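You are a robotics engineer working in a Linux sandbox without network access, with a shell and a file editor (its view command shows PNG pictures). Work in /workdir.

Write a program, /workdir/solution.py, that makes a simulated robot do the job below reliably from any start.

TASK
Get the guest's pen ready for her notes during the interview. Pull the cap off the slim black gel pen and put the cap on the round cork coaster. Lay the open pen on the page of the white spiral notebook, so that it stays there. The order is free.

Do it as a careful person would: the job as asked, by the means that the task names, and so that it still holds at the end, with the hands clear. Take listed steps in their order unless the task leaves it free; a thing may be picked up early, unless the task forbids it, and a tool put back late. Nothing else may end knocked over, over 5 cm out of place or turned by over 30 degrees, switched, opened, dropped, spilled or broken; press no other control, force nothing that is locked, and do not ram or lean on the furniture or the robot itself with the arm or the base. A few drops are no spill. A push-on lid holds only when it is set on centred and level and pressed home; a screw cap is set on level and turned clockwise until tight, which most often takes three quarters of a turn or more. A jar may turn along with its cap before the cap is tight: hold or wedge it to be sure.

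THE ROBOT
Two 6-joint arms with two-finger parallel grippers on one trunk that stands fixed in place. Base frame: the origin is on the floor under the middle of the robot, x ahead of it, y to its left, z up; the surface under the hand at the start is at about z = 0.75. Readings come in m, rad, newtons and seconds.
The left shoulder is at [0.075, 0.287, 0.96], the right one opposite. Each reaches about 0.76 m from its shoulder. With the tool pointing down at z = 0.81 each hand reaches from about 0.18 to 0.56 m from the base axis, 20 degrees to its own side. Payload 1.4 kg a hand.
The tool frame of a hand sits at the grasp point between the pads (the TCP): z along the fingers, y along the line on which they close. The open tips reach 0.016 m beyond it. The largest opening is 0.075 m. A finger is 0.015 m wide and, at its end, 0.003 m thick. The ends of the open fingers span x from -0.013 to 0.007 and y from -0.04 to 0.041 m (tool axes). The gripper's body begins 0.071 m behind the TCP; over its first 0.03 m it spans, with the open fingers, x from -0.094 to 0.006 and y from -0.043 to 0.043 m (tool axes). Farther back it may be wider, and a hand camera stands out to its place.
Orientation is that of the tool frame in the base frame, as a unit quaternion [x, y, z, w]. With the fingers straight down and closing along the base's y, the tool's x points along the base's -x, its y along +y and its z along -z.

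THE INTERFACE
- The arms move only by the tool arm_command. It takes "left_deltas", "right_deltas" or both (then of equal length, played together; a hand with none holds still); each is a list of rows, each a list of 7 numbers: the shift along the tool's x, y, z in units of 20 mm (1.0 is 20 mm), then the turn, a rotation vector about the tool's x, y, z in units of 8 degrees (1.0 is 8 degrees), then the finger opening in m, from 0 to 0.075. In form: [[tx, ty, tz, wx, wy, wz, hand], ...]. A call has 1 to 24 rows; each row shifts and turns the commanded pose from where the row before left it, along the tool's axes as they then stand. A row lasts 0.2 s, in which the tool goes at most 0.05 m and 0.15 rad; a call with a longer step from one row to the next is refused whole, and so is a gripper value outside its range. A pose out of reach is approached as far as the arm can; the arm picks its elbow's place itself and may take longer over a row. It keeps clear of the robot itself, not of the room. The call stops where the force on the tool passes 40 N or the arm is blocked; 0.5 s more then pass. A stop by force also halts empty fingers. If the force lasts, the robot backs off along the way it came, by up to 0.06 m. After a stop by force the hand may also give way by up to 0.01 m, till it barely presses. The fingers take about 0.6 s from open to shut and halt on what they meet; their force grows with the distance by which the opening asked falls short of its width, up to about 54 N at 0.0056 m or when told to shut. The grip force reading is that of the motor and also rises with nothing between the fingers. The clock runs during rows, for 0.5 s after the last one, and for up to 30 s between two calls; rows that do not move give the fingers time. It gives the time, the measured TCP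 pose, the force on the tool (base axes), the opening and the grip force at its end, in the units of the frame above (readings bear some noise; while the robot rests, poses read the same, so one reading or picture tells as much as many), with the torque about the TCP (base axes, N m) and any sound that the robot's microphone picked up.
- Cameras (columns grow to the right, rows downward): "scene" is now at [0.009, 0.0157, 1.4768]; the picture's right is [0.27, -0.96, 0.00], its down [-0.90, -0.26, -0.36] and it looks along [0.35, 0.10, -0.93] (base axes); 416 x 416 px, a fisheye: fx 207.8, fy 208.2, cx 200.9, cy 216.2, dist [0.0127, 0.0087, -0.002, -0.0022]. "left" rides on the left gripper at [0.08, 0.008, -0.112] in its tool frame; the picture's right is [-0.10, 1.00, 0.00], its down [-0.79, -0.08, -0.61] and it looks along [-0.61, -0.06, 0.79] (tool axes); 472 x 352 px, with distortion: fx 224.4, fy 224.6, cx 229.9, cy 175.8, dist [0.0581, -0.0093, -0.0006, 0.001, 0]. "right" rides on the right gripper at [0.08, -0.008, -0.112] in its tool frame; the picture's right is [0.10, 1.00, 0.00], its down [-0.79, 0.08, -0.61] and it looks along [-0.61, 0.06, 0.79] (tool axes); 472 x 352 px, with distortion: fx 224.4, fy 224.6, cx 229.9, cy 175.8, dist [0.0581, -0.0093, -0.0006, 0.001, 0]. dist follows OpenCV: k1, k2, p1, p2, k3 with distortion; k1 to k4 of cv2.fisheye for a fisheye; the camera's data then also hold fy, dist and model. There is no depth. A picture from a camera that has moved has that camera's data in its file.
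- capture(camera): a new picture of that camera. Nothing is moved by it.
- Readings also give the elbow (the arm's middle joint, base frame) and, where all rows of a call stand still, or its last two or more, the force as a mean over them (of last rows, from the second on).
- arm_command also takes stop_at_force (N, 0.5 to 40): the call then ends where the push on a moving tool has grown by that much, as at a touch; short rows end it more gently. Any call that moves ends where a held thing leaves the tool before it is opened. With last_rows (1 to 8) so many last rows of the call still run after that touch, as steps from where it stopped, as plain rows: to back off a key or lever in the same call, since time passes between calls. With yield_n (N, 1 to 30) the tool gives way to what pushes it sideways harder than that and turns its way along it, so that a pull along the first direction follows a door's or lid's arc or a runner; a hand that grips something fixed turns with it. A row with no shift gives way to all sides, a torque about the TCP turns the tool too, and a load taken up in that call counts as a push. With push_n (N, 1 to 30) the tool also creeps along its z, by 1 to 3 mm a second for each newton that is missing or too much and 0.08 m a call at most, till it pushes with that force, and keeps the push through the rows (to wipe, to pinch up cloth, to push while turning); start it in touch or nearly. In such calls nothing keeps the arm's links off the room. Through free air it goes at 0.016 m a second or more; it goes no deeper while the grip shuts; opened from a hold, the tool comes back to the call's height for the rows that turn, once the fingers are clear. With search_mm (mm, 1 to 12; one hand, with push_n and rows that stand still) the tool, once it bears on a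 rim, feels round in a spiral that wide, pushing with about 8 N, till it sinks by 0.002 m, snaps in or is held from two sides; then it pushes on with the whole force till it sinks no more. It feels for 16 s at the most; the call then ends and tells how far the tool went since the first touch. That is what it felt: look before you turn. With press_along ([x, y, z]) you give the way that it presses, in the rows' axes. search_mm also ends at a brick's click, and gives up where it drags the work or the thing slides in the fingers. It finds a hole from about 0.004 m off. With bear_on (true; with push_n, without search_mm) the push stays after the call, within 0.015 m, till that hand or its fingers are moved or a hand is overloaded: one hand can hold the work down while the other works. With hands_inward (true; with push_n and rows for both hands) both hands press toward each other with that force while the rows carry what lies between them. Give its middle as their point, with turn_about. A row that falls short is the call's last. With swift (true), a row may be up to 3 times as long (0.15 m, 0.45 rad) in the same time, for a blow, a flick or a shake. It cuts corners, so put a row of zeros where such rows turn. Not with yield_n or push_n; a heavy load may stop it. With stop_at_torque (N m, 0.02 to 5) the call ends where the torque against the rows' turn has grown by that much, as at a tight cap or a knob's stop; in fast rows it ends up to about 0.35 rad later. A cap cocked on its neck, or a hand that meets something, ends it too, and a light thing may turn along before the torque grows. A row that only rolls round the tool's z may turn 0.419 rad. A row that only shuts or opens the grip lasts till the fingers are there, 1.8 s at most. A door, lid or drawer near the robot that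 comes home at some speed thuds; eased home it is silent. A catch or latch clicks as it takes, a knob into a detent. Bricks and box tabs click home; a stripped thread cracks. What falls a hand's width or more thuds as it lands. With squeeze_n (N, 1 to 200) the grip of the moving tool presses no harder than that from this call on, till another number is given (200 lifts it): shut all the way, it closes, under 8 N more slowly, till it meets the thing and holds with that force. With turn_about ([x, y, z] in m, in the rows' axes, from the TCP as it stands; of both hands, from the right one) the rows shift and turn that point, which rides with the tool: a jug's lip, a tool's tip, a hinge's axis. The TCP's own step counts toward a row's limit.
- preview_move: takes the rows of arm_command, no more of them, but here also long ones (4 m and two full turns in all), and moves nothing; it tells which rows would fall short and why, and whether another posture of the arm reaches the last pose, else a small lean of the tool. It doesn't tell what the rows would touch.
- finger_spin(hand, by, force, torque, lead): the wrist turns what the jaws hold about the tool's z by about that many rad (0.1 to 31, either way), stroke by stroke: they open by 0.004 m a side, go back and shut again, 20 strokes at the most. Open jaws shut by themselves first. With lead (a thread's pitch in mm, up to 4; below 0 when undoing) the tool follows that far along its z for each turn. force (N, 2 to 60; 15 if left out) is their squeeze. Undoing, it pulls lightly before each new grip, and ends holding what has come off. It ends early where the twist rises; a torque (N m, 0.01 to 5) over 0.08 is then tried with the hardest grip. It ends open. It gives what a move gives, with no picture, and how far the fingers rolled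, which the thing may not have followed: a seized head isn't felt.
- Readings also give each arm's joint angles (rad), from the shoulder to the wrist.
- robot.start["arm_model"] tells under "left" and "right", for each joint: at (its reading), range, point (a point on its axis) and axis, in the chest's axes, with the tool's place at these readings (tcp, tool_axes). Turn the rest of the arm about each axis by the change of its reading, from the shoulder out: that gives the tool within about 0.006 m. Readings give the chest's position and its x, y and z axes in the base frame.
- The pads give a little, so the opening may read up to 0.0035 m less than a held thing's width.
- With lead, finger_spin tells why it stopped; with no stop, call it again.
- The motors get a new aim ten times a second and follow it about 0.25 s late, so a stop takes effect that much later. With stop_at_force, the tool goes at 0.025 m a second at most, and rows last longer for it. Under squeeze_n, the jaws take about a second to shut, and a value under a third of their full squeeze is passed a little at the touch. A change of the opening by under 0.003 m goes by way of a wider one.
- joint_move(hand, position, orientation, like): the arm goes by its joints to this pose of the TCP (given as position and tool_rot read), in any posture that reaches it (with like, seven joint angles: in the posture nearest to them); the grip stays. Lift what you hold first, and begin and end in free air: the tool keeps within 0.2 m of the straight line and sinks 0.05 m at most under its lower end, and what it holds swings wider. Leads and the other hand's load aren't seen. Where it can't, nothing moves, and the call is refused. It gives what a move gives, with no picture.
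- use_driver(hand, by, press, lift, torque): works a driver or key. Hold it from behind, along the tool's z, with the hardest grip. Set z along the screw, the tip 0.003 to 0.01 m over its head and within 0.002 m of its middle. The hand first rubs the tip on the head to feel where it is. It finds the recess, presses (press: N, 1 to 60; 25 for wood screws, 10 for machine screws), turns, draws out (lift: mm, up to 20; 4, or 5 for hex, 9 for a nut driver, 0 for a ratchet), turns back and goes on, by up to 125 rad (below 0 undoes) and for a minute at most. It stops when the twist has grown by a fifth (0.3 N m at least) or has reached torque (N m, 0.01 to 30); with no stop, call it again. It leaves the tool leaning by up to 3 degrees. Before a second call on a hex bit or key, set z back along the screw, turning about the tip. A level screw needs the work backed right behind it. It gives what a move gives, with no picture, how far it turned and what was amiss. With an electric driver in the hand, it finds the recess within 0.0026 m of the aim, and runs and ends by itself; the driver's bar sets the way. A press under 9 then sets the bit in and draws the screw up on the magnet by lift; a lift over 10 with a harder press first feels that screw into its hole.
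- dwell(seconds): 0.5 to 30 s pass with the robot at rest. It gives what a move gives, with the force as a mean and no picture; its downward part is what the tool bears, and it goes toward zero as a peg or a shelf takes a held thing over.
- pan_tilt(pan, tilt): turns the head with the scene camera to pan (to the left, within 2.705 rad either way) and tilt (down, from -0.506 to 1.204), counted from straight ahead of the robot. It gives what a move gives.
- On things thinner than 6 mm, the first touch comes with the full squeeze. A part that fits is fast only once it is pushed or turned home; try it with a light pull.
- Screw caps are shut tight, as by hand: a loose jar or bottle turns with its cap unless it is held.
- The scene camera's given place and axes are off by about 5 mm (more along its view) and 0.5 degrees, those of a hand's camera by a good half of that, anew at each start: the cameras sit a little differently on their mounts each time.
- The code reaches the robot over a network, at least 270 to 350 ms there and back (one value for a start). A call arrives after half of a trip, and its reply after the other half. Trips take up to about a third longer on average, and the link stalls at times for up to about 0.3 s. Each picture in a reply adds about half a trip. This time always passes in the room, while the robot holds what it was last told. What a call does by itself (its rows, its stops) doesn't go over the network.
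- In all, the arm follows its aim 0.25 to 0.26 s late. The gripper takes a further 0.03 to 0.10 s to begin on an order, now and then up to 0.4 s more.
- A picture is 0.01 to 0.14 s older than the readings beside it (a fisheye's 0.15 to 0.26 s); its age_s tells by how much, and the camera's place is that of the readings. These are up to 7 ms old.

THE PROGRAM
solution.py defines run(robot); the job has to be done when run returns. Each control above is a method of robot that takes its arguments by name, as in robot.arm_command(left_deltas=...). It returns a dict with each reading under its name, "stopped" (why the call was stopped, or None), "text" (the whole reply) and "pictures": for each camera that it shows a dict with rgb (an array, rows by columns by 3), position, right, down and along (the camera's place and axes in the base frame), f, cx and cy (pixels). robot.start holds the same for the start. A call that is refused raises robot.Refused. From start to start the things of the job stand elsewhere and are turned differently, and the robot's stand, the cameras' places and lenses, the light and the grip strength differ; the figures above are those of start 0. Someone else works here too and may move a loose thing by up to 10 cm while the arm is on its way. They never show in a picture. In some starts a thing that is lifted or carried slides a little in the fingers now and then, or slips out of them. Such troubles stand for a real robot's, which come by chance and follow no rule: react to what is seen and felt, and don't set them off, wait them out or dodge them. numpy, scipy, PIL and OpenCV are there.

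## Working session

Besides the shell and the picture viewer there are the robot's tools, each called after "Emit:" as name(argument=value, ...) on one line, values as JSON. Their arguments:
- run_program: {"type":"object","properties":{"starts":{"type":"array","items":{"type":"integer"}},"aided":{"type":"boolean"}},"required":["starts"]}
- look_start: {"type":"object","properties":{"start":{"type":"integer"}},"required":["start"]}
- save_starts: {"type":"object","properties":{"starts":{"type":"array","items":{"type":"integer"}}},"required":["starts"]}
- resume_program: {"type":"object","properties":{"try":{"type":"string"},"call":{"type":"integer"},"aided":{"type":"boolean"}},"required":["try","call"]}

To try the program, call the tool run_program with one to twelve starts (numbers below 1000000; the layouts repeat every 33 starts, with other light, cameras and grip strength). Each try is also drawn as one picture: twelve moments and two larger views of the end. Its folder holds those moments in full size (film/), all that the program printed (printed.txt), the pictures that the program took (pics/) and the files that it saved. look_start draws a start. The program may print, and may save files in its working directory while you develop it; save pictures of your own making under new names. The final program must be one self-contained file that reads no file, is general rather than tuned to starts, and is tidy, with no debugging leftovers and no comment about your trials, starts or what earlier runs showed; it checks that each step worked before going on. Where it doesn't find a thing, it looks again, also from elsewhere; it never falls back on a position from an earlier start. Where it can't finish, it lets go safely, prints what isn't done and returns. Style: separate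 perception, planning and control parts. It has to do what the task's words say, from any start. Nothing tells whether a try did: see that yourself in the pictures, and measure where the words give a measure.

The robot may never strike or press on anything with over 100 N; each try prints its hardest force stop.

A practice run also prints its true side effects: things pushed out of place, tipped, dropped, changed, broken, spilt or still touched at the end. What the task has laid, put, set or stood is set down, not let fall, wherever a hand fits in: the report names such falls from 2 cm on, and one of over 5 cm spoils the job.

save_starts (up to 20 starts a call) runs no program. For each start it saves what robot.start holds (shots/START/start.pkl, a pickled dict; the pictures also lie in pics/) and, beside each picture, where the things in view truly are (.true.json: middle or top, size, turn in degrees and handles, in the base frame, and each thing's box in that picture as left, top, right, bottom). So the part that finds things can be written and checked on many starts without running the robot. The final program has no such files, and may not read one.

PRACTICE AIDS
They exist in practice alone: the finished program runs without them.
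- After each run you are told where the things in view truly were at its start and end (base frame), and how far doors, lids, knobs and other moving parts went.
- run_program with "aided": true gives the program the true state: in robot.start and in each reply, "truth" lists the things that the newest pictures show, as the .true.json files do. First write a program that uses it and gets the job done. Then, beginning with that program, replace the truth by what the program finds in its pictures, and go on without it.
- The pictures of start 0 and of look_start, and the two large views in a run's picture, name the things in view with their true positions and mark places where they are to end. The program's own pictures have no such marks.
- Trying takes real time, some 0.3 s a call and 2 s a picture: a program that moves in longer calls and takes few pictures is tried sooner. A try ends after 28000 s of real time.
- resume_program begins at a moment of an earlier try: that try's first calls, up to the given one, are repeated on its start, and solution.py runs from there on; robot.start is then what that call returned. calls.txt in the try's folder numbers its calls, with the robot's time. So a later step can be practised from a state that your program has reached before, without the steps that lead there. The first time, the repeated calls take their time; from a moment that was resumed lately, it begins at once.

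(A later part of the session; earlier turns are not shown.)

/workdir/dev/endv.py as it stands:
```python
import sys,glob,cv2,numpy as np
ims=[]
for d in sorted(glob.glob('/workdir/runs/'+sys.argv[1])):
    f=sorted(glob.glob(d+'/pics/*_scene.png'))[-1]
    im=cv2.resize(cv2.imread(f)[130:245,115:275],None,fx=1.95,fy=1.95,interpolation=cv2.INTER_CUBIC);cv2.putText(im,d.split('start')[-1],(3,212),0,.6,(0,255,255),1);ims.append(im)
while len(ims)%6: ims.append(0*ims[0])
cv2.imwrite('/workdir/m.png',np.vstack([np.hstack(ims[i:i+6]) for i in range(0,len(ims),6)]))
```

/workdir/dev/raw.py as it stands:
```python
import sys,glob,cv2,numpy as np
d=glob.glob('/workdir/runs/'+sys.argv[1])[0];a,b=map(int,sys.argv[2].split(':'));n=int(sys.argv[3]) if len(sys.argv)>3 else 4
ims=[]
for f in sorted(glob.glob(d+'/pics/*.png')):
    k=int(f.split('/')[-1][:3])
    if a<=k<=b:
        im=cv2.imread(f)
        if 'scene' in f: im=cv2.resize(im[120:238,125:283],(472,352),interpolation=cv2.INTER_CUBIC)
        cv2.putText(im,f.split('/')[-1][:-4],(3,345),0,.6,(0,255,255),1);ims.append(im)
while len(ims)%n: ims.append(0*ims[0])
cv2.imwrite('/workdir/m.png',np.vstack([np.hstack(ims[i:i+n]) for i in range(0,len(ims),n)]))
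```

Emit:
run_program(starts=[1025,1026,1027,1028,1029,1030,1031,1032,1033])

```text
start 1025: the program ran to its end; ended at 184 s after 87 calls; force stops 0; side effects: none; picture: runs/039_start1025/film.png
truly, at the start (base frame, m): gel pen middle [0.52, -0.189, 0.755], turned -120.0 degrees; coaster middle [0.659, -0.335, 0.753], turned 16.0 degrees; spiral notebook middle [0.651, -0.023, 0.761], turned 45.0 degrees; water bottle middle [0.29, -0.48, 0.856], turned 20.0 degrees; pen cap middle [0.582, -0.226, 0.756], turned -120.0 degrees; sponge middle [0.6, -0.54, 0.766]
truly, at the end (base frame, m): gel pen middle [0.616, -0.032, 0.768], turned -116.0 degrees; coaster middle [0.663, -0.332, 0.753], turned 16.0 degrees; spiral notebook middle [0.651, -0.023, 0.761], turned 45.0 degrees; lid middle [0.29, -0.48, 0.96], turned 20.0 degrees; water bottle middle [0.29, -0.48, 0.856], turned 20.0 degrees; tall glass middle [0.36, -0.58, 0.825], turned 0.0 degrees; mug middle [0.37, -0.74, 0.797], turned -160.0 degrees; dial middle [0.52, -0.67, 0.798], turned to 0.0 degrees (shut 0.0, open 355.0); kitchen timer middle [0.52, -0.67, 0.767], turned 10.0 degrees; sponge middle [0.6, -0.54, 0.766]
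truly, parts that move: dial turns from 0 (shut) to 355 (open) degrees: 0 at the start, 0 to 0 on the way, 0 at the end; guest boom forearm turns from 0 (shut) to 45 (open) degrees: -0 at the start, -0 to -0 on the way, -0 at the end; guest boom arm turns from 0 (shut) to 45 (open) degrees: -0 at the start, -0 to -0 on the way, -0 at the end; guest shock mount turns from 0 (shut) to 20 (open) degrees: -0 at the start, -0 to -0 on the way, -0 at the end; guest microphone clamp slides from -2 (shut) to 3 (open) mm: -0 at the start, -0 to -0 on the way, -0 at the end; guest pop screen turns from 0 (shut) to 150 (open) degrees: -0 at the start, -0 to -0 on the way, -0 at the end
Done.

start 1026: the program ran to its end; ended at 185 s after 83 calls; force stops 0; side effects: none; picture: runs/039_start1026/film.png
truly, at the start (base frame, m): gel pen middle [0.52, -0.139, 0.755], turned -120.0 degrees; coaster middle [0.472, -0.3, 0.753], turned 140.0 degrees; spiral notebook middle [0.651, 0.027, 0.761], turned 45.0 degrees; water bottle middle [0.29, -0.43, 0.856], turned 20.0 degrees; pen cap middle [0.582, -0.176, 0.756], turned -120.0 degrees; sponge middle [0.6, -0.49, 0.766]; guest pop screen middle [0.766, 0.281, 1.06], turned to -0.0 degrees (shut 0.0, open 150.0)
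truly, at the end (base frame, m): gel pen middle [0.634, 0.023, 0.768], turned -117.0 degrees; coaster middle [0.474, -0.296, 0.753], turned 140.0 degrees; spiral notebook middle [0.651, 0.027, 0.761], turned 45.0 degrees; lid middle [0.29, -0.43, 0.96], turned 20.0 degrees; water bottle middle [0.29, -0.43, 0.856], turned 20.0 degrees; tall glass middle [0.36, -0.53, 0.825], turned 0.0 degrees; mug middle [0.37, -0.69, 0.797], turned -160.0 degrees; dial middle [0.52, -0.62, 0.798], turned to 0.0 degrees (shut 0.0, open 355.0); kitchen timer middle [0.52, -0.62, 0.767], turned 10.0 degrees; pen cap middle [0.478, -0.298, 0.762], turned -116.0 degrees; sponge middle [0.6, -0.49, 0.766]
truly, parts that move: guest pop screen turns from 0 (shut) to 150 (open) degrees: -0 at the start, -0 to -0 on the way, -0 at the end; dial turns from 0 (shut) to 355 (open) degrees: 0 at the start, 0 to 0 on the way, 0 at the end; guest boom forearm turns from 0 (shut) to 45 (open) degrees: -0 at the start, -0 to -0 on the way, -0 at the end; guest boom arm turns from 0 (shut) to 45 (open) degrees: -0 at the start, -0 to -0 on the way, -0 at the end; guest shock mount turns from 0 (shut) to 20 (open) degrees: -0 at the start, -0 to -0 on the way, -0 at the end; guest microphone clamp slides from -2 (shut) to 3 (open) mm: -0 at the start, -0 to -0 on the way, -0 at the end
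Done.

start 1027: the program ran to its end; ended at 180 s after 86 calls; force stops 0; side effects: none; picture: runs/039_start1027/film.png
truly, at the start (base frame, m): gel pen middle [0.47, -0.089, 0.755], turned -120.0 degrees; coaster middle [0.501, -0.251, 0.753], turned -107.0 degrees; spiral notebook middle [0.601, 0.077, 0.761], turned 45.0 degrees; lid middle [0.24, -0.38, 0.96], turned 19.0 degrees; water bottle middle [0.24, -0.38, 0.856], turned 19.0 degrees; pen cap middle [0.532, -0.126, 0.756], turned -120.0 degrees; tall glass middle [0.31, -0.48, 0.825], turned 0.0 degrees
truly, at the end (base frame, m): gel pen middle [0.606, 0.06, 0.768], turned -117.0 degrees; coaster middle [0.498, -0.256, 0.753], turned -108.0 degrees; spiral notebook middle [0.601, 0.077, 0.761], turned 45.0 degrees; lid middle [0.24, -0.38, 0.96], turned 19.0 degrees; tall glass middle [0.31, -0.48, 0.825], turned 0.0 degrees; water bottle middle [0.24, -0.38, 0.856], turned 19.0 degrees; mug middle [0.32, -0.64, 0.797], turned -160.0 degrees; dial middle [0.47, -0.57, 0.798], turned to 0.0 degrees (shut 0.0, open 355.0); kitchen timer middle [0.47, -0.57, 0.767], turned 10.0 degrees; sponge middle [0.55, -0.44, 0.766]; pen cap middle [0.503, -0.261, 0.762], turned -115.0 degrees; highlighter cap middle [0.634, -0.454, 0.759], turned 98.0 degrees
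truly, parts that move: dial turns from 0 (shut) to 355 (open) degrees: 0 at the start, 0 to 0 on the way, 0 at the end; guest boom forearm turns from 0 (shut) to 45 (open) degrees: -0 at the start, -0 to -0 on the way, -0 at the end; guest boom arm turns from 0 (shut) to 45 (open) degrees: -0 at the start, -0 to -0 on the way, -0 at the end; guest shock mount turns from 0 (shut) to 20 (open) degrees: -0 at the start, -0 to -0 on the way, -0 at the end; guest microphone clamp slides from -2 (shut) to 3 (open) mm: -0 at the start, -0 to -0 on the way, -0 at the end; guest pop screen turns from 0 (shut) to 150 (open) degrees: -0 at the start, -0 to -0 on the way, -0 at the end
Done.

start 1028: the program ran to its end; ended at 178 s after 82 calls; force stops 0; side effects: none; picture: runs/039_start1028/film.png
truly, at the start (base frame, m): gel pen middle [0.52, -0.139, 0.755], turned -120.0 degrees; coaster middle [0.513, -0.319, 0.753], turned 76.0 degrees; spiral notebook middle [0.651, 0.027, 0.761], turned 45.0 degrees; lid middle [0.29, -0.43, 0.96], turned 20.0 degrees; water bottle middle [0.29, -0.43, 0.856], turned 20.0 degrees; pen cap middle [0.582, -0.176, 0.756], turned -120.0 degrees; tall glass middle [0.36, -0.53, 0.825], turned 0.0 degrees
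truly, at the end (base frame, m): gel pen middle [0.635, 0.024, 0.768], turned -116.0 degrees; coaster middle [0.514, -0.319, 0.753], turned 76.0 degrees; spiral notebook middle [0.651, 0.028, 0.761], turned 45.0 degrees; lid middle [0.29, -0.43, 0.96], turned 20.0 degrees; water bottle middle [0.29, -0.43, 0.856], turned 20.0 degrees; tall glass middle [0.36, -0.53, 0.825], turned 0.0 degrees; mug middle [0.37, -0.69, 0.797], turned -160.0 degrees; dial middle [0.52, -0.62, 0.798], turned to 0.0 degrees (shut 0.0, open 355.0); kitchen timer middle [0.52, -0.62, 0.767], turned 10.0 degrees; pen cap middle [0.519, -0.326, 0.762], turned -117.0 degrees; sponge middle [0.6, -0.49, 0.766]
truly, parts that move: dial turns from 0 (shut) to 355 (open) degrees: 0 at the start, 0 to 0 on the way, 0 at the end; guest boom forearm turns from 0 (shut) to 45 (open) degrees: -0 at the start, -0 to -0 on the way, -0 at the end; guest boom arm turns from 0 (shut) to 45 (open) degrees: -0 at the start, -0 to -0 on the way, -0 at the end; guest shock mount turns from 0 (shut) to 20 (open) degrees: -0 at the start, -0 to -0 on the way, -0 at the end; guest microphone clamp slides from -2 (shut) to 3 (open) mm: -0 at the start, -0 to -0 on the way, -0 at the end; guest pop screen turns from 0 (shut) to 150 (open) degrees: -0 at the start, -0 to -0 on the way, -0 at the end
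Done.

start 1029: the program ran to its end; ended at 186 s after 86 calls; force stops 0; side effects: none; picture: runs/039_start1029/film.png
truly, at the start (base frame, m): gel pen middle [0.47, -0.089, 0.755], turned -120.0 degrees; coaster middle [0.4, -0.237, 0.753], turned -156.0 degrees; spiral notebook middle [0.601, 0.077, 0.761], turned 45.0 degrees; water bottle middle [0.24, -0.38, 0.856], turned 19.0 degrees; pen cap middle [0.532, -0.126, 0.756], turned -120.0 degrees; sponge middle [0.55, -0.44, 0.766]; marker pen cap middle [0.643, -0.385, 0.759], turned 85.0 degrees; dial middle [0.47, -0.57, 0.798], turned to 0.0 degrees (shut 0.0, open 355.0); highlighter cap middle [0.634, -0.454, 0.759], turned 98.0 degrees
truly, at the end (base frame, m): gel pen middle [0.598, 0.082, 0.768], turned -117.0 degrees; coaster middle [0.401, -0.237, 0.753], turned -156.0 degrees; spiral notebook middle [0.601, 0.077, 0.761], turned 45.0 degrees; lid middle [0.24, -0.38, 0.96], turned 19.0 degrees; tall glass middle [0.31, -0.48, 0.825], turned 0.0 degrees; water bottle middle [0.24, -0.38, 0.856], turned 19.0 degrees; mug middle [0.32, -0.64, 0.797], turned -160.0 degrees; dial middle [0.47, -0.57, 0.798], turned to 0.0 degrees (shut 0.0, open 355.0); kitchen timer middle [0.47, -0.57, 0.767], turned 10.0 degrees; sponge middle [0.55, -0.44, 0.766]; pen cap middle [0.405, -0.24, 0.762], turned -114.0 degrees; highlighter cap middle [0.634, -0.454, 0.759], turned 98.0 degrees
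truly, parts that move: dial turns from 0 (shut) to 355 (open) degrees: 0 at the start, 0 to 0 on the way, 0 at the end; guest boom forearm turns from 0 (shut) to 45 (open) degrees: -0 at the start, -0 to -0 on the way, -0 at the end; guest boom arm turns from 0 (shut) to 45 (open) degrees: -0 at the start, -0 to -0 on the way, -0 at the end; guest shock mount turns from 0 (shut) to 20 (open) degrees: -0 at the start, -0 to -0 on the way, -0 at the end; guest microphone clamp slides from -2 (shut) to 3 (open) mm: -0 at the start, -0 to -0 on the way, -0 at the end; guest pop screen turns from 0 (shut) to 150 (open) degrees: -0 at the start, -0 to -0 on the way, -0 at the end
Done.

start 1030: the program ran to its end; ended at 176 s after 82 calls; force stops 0; side effects: none; picture: runs/039_start1030/film.png
truly, at the start (base frame, m): gel pen middle [0.52, -0.139, 0.755], turned -120.0 degrees; coaster middle [0.463, -0.327, 0.753], turned -79.0 degrees; spiral notebook middle [0.651, 0.027, 0.761], turned 45.0 degrees; lid middle [0.29, -0.43, 0.96], turned 20.0 degrees; water bottle middle [0.29, -0.43, 0.856], turned 20.0 degrees; pen cap middle [0.582, -0.176, 0.756], turned -120.0 degrees; tall glass middle [0.36, -0.53, 0.825], turned 0.0 degrees
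truly, at the end (base frame, m): gel pen middle [0.645, 0.032, 0.768], turned -118.0 degrees; coaster middle [0.464, -0.327, 0.753], turned -79.0 degrees; spiral notebook middle [0.651, 0.027, 0.761], turned 45.0 degrees; lid middle [0.29, -0.43, 0.96], turned 20.0 degrees; water bottle middle [0.29, -0.43, 0.856], turned 20.0 degrees; tall glass middle [0.36, -0.53, 0.825], turned 0.0 degrees; mug middle [0.37, -0.69, 0.797], turned -160.0 degrees; dial middle [0.52, -0.62, 0.798], turned to 0.0 degrees (shut 0.0, open 355.0); pen cap middle [0.467, -0.32, 0.761], turned -108.0 degrees; kitchen timer middle [0.52, -0.62, 0.767], turned 10.0 degrees; sponge middle [0.6, -0.49, 0.766]
truly, parts that move: dial turns from 0 (shut) to 355 (open) degrees: 0 at the start, 0 to 0 on the way, 0 at the end; guest boom forearm turns from 0 (shut) to 45 (open) degrees: -0 at the start, -0 to -0 on the way, -0 at the end; guest boom arm turns from 0 (shut) to 45 (open) degrees: -0 at the start, -0 to -0 on the way, -0 at the end; guest shock mount turns from 0 (shut) to 20 (open) degrees: -0 at the start, -0 to -0 on the way, -0 at the end; guest microphone clamp slides from -2 (shut) to 3 (open) mm: -0 at the start, -0 to -0 on the way, -0 at the end; guest pop screen turns from 0 (shut) to 150 (open) degrees: -0 at the start, -0 to -0 on the way, -0 at the end
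Done.

start 1031: the program ran to its end; ended at 184 s after 84 calls; force stops 0; side effects: none; picture: runs/039_start1031/film.png
truly, at the start (base frame, m): gel pen middle [0.47, -0.089, 0.755], turned -120.0 degrees; coaster middle [0.432, -0.281, 0.753], turned -10.0 degrees; spiral notebook middle [0.601, 0.077, 0.761], turned 45.0 degrees; lid middle [0.24, -0.38, 0.96], turned 20.0 degrees; water bottle middle [0.24, -0.38, 0.856], turned 20.0 degrees; pen cap middle [0.532, -0.126, 0.756], turned -120.0 degrees; tall glass middle [0.31, -0.48, 0.825], turned 0.0 degrees; sponge middle [0.55, -0.44, 0.766]; marker pen cap middle [0.643, -0.385, 0.759], turned 85.0 degrees; dial middle [0.47, -0.57, 0.798], turned to 0.0 degrees (shut 0.0, open 355.0); guest pop screen middle [0.716, 0.331, 1.06], turned to -0.0 degrees (shut 0.0, open 150.0); highlighter cap middle [0.634, -0.454, 0.759], turned 98.0 degrees; kitchen timer middle [0.47, -0.57, 0.767], turned 10.0 degrees; marker pen middle [0.69, -0.39, 0.758], turned 85.0 degrees; guest microphone middle [0.786, 0.294, 0.982], turned -28.0 degrees
truly, at the end (base frame, m): gel pen middle [0.608, 0.076, 0.768], turned 65.0 degrees; coaster middle [0.433, -0.276, 0.753], turned -9.0 degrees; spiral notebook middle [0.601, 0.077, 0.761], turned 45.0 degrees; lid middle [0.24, -0.38, 0.96], turned 20.0 degrees; tall glass middle [0.31, -0.48, 0.825], turned 0.0 degrees; water bottle middle [0.24, -0.38, 0.856], turned 20.0 degrees; mug middle [0.32, -0.64, 0.797], turned -160.0 degrees; dial middle [0.47, -0.57, 0.798], turned to 0.0 degrees (shut 0.0, open 355.0); kitchen timer middle [0.47, -0.57, 0.767], turned 10.0 degrees; pen cap middle [0.435, -0.283, 0.761], turned 69.0 degrees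; sponge middle [0.55, -0.44, 0.766]; highlighter cap middle [0.634, -0.454, 0.759], turned 98.0 degrees
truly, parts that move: dial turns from 0 (shut) to 355 (open) degrees: 0 at the start, 0 to 0 on the way, 0 at the end; guest pop screen turns from 0 (shut) to 150 (open) degrees: -0 at the start, -0 to -0 on the way, -0 at the end; guest boom forearm turns from 0 (shut) to 45 (open) degrees: -0 at the start, -0 to -0 on the way, -0 at the end; guest boom arm turns from 0 (shut) to 45 (open) degrees: -0 at the start, -0 to -0 on the way, -0 at the end; guest shock mount turns from 0 (shut) to 20 (open) degrees: -0 at the start, -0 to -0 on the way, -0 at the end; guest microphone clamp slides from -2 (shut) to 3 (open) mm: -0 at the start, -0 to -0 on the way, -0 at the end
Done.

start 1032: the program ran to its end; ended at 185 s after 84 calls; force stops 0; side effects: none; picture: runs/039_start1032/film.png
truly, at the start (base frame, m): gel pen middle [0.47, -0.139, 0.755], turned -120.0 degrees; coaster middle [0.631, -0.239, 0.753], turned 77.0 degrees; spiral notebook middle [0.601, 0.027, 0.761], turned 45.0 degrees; water bottle middle [0.24, -0.43, 0.856], turned 20.0 degrees; pen cap middle [0.532, -0.176, 0.756], turned -120.0 degrees; sponge middle [0.55, -0.49, 0.766]; marker pen cap middle [0.643, -0.435, 0.759], turned 85.0 degrees; highlighter cap middle [0.634, -0.504, 0.759], turned 98.0 degrees; marker pen middle [0.69, -0.44, 0.758], turned 85.0 degrees
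truly, at the end (base frame, m): gel pen middle [0.611, 0.016, 0.768], turned -117.0 degrees; coaster middle [0.627, -0.244, 0.753], turned 77.0 degrees; spiral notebook middle [0.601, 0.027, 0.761], turned 45.0 degrees; lid middle [0.24, -0.43, 0.96], turned 20.0 degrees; water bottle middle [0.24, -0.43, 0.856], turned 20.0 degrees; tall glass middle [0.31, -0.53, 0.825], turned 0.0 degrees; mug middle [0.32, -0.69, 0.797], turned -160.0 degrees; dial middle [0.47, -0.62, 0.798], turned to 0.0 degrees (shut 0.0, open 355.0); kitchen timer middle [0.47, -0.62, 0.767], turned 10.0 degrees; sponge middle [0.55, -0.49, 0.766]; highlighter cap middle [0.634, -0.504, 0.759], turned 98.0 degrees; marker pen cap middle [0.643, -0.435, 0.759], turned 85.0 degrees
truly, parts that move: guest pop screen turns from 0 (shut) to 150 (open) degrees: -0 at the start, -0 to -0 on the way, -0 at the end; dial turns from 0 (shut) to 355 (open) degrees: 0 at the start, 0 to 0 on the way, 0 at the end; guest boom forearm turns from 0 (shut) to 45 (open) degrees: -0 at the start, -0 to -0 on the way, -0 at the end; guest boom arm turns from 0 (shut) to 45 (open) degrees: -0 at the start, -0 to -0 on the way, -0 at the end; guest shock mount turns from 0 (shut) to 20 (open) degrees: -0 at the start, -0 to -0 on the way, -0 at the end; guest microphone clamp slides from -2 (shut) to 3 (open) mm: -0 at the start, -0 to -0 on the way, -0 at the end
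Done.

start 1033: the program ran to its end; ended at 181 s after 81 calls; force stops 0; side effects: none; picture: runs/039_start1033/film.png
truly, at the start (base frame, m): gel pen middle [0.52, -0.089, 0.755], turned -120.0 degrees; coaster middle [0.513, -0.317, 0.753], turned 2.0 degrees; spiral notebook middle [0.651, 0.077, 0.761], turned 45.0 degrees; lid middle [0.29, -0.38, 0.96], turned 20.0 degrees; water bottle middle [0.29, -0.38, 0.856], turned 20.0 degrees; pen cap middle [0.582, -0.126, 0.756], turned -120.0 degrees; tall glass middle [0.36, -0.48, 0.825], turned 0.0 degrees; sponge middle [0.6, -0.44, 0.766]; marker pen cap middle [0.693, -0.385, 0.759], turned 85.0 degrees
truly, at the end (base frame, m): gel pen middle [0.64, 0.077, 0.768], turned -117.0 degrees; coaster middle [0.516, -0.317, 0.753], turned 2.0 degrees; spiral notebook middle [0.651, 0.077, 0.761], turned 45.0 degrees; lid middle [0.29, -0.38, 0.96], turned 20.0 degrees; water bottle middle [0.29, -0.38, 0.856], turned 20.0 degrees; tall glass middle [0.36, -0.48, 0.825], turned 0.0 degrees; mug middle [0.37, -0.64, 0.797], turned -160.0 degrees; dial middle [0.52, -0.57, 0.798], turned to 0.0 degrees (shut 0.0, open 355.0); kitchen timer middle [0.52, -0.57, 0.767], turned 10.0 degrees; pen cap middle [0.525, -0.327, 0.762], turned -112.0 degrees; sponge middle [0.6, -0.44, 0.766]
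truly, parts that move: dial turns from 0 (shut) to 355 (open) degrees: 0 at the start, 0 to 0 on the way, 0 at the end; guest boom forearm turns from 0 (shut) to 45 (open) degrees: -0 at the start, -0 to -0 on the way, -0 at the end; guest boom arm turns from 0 (shut) to 45 (open) degrees: -0 at the start, -0 to -0 on the way, -0 at the end; guest shock mount turns from 0 (shut) to 20 (open) degrees: -0 at the start, -0 to -0 on the way, -0 at the end; guest microphone clamp slides from -2 (shut) to 3 (open) mm: -0 at the start, -0 to -0 on the way, -0 at the end; guest pop screen turns from 0 (shut) to 150 (open) degrees: -0 at the start, -0 to -0 on the way, -0 at the end
Done.
```

```bash
cd /workdir; python dev/endv.py '03[89]*'; cp m.png end039.png; python dev/raw.py 038_start1012 28:66 6; python -c "
import cv2;i=cv2.imread('/workdir/m.png');cv2.imwrite('/workdir/slip1012.png',cv2.resize(i,None,fx=.5,fy=.5,interpolation=cv2.INTER_AREA))"; cmp solution.py dev/sol.py && cmp solution.py runs/039_start1033/solution.py && echo same
```

```text
same
```

View /workdir/end039.png

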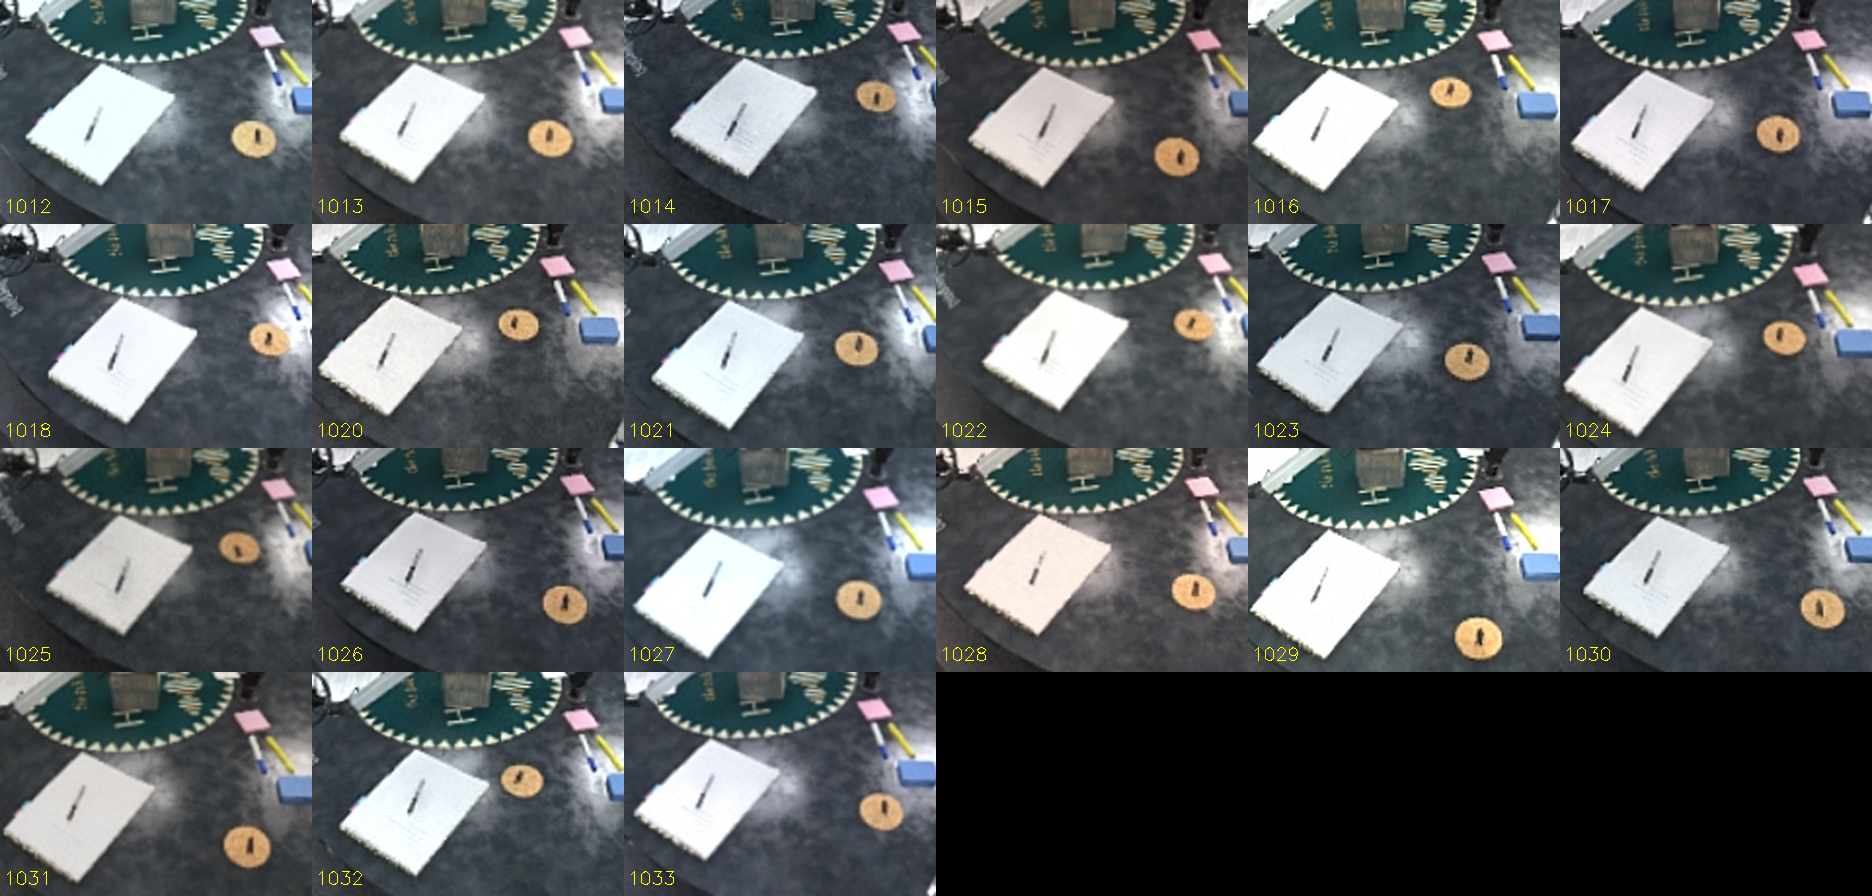

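View /workdir/slip1012.png

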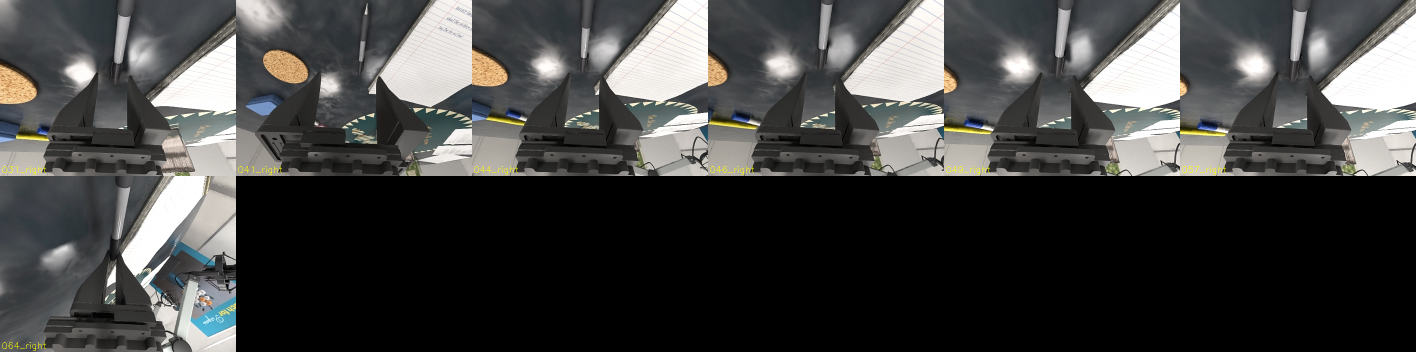

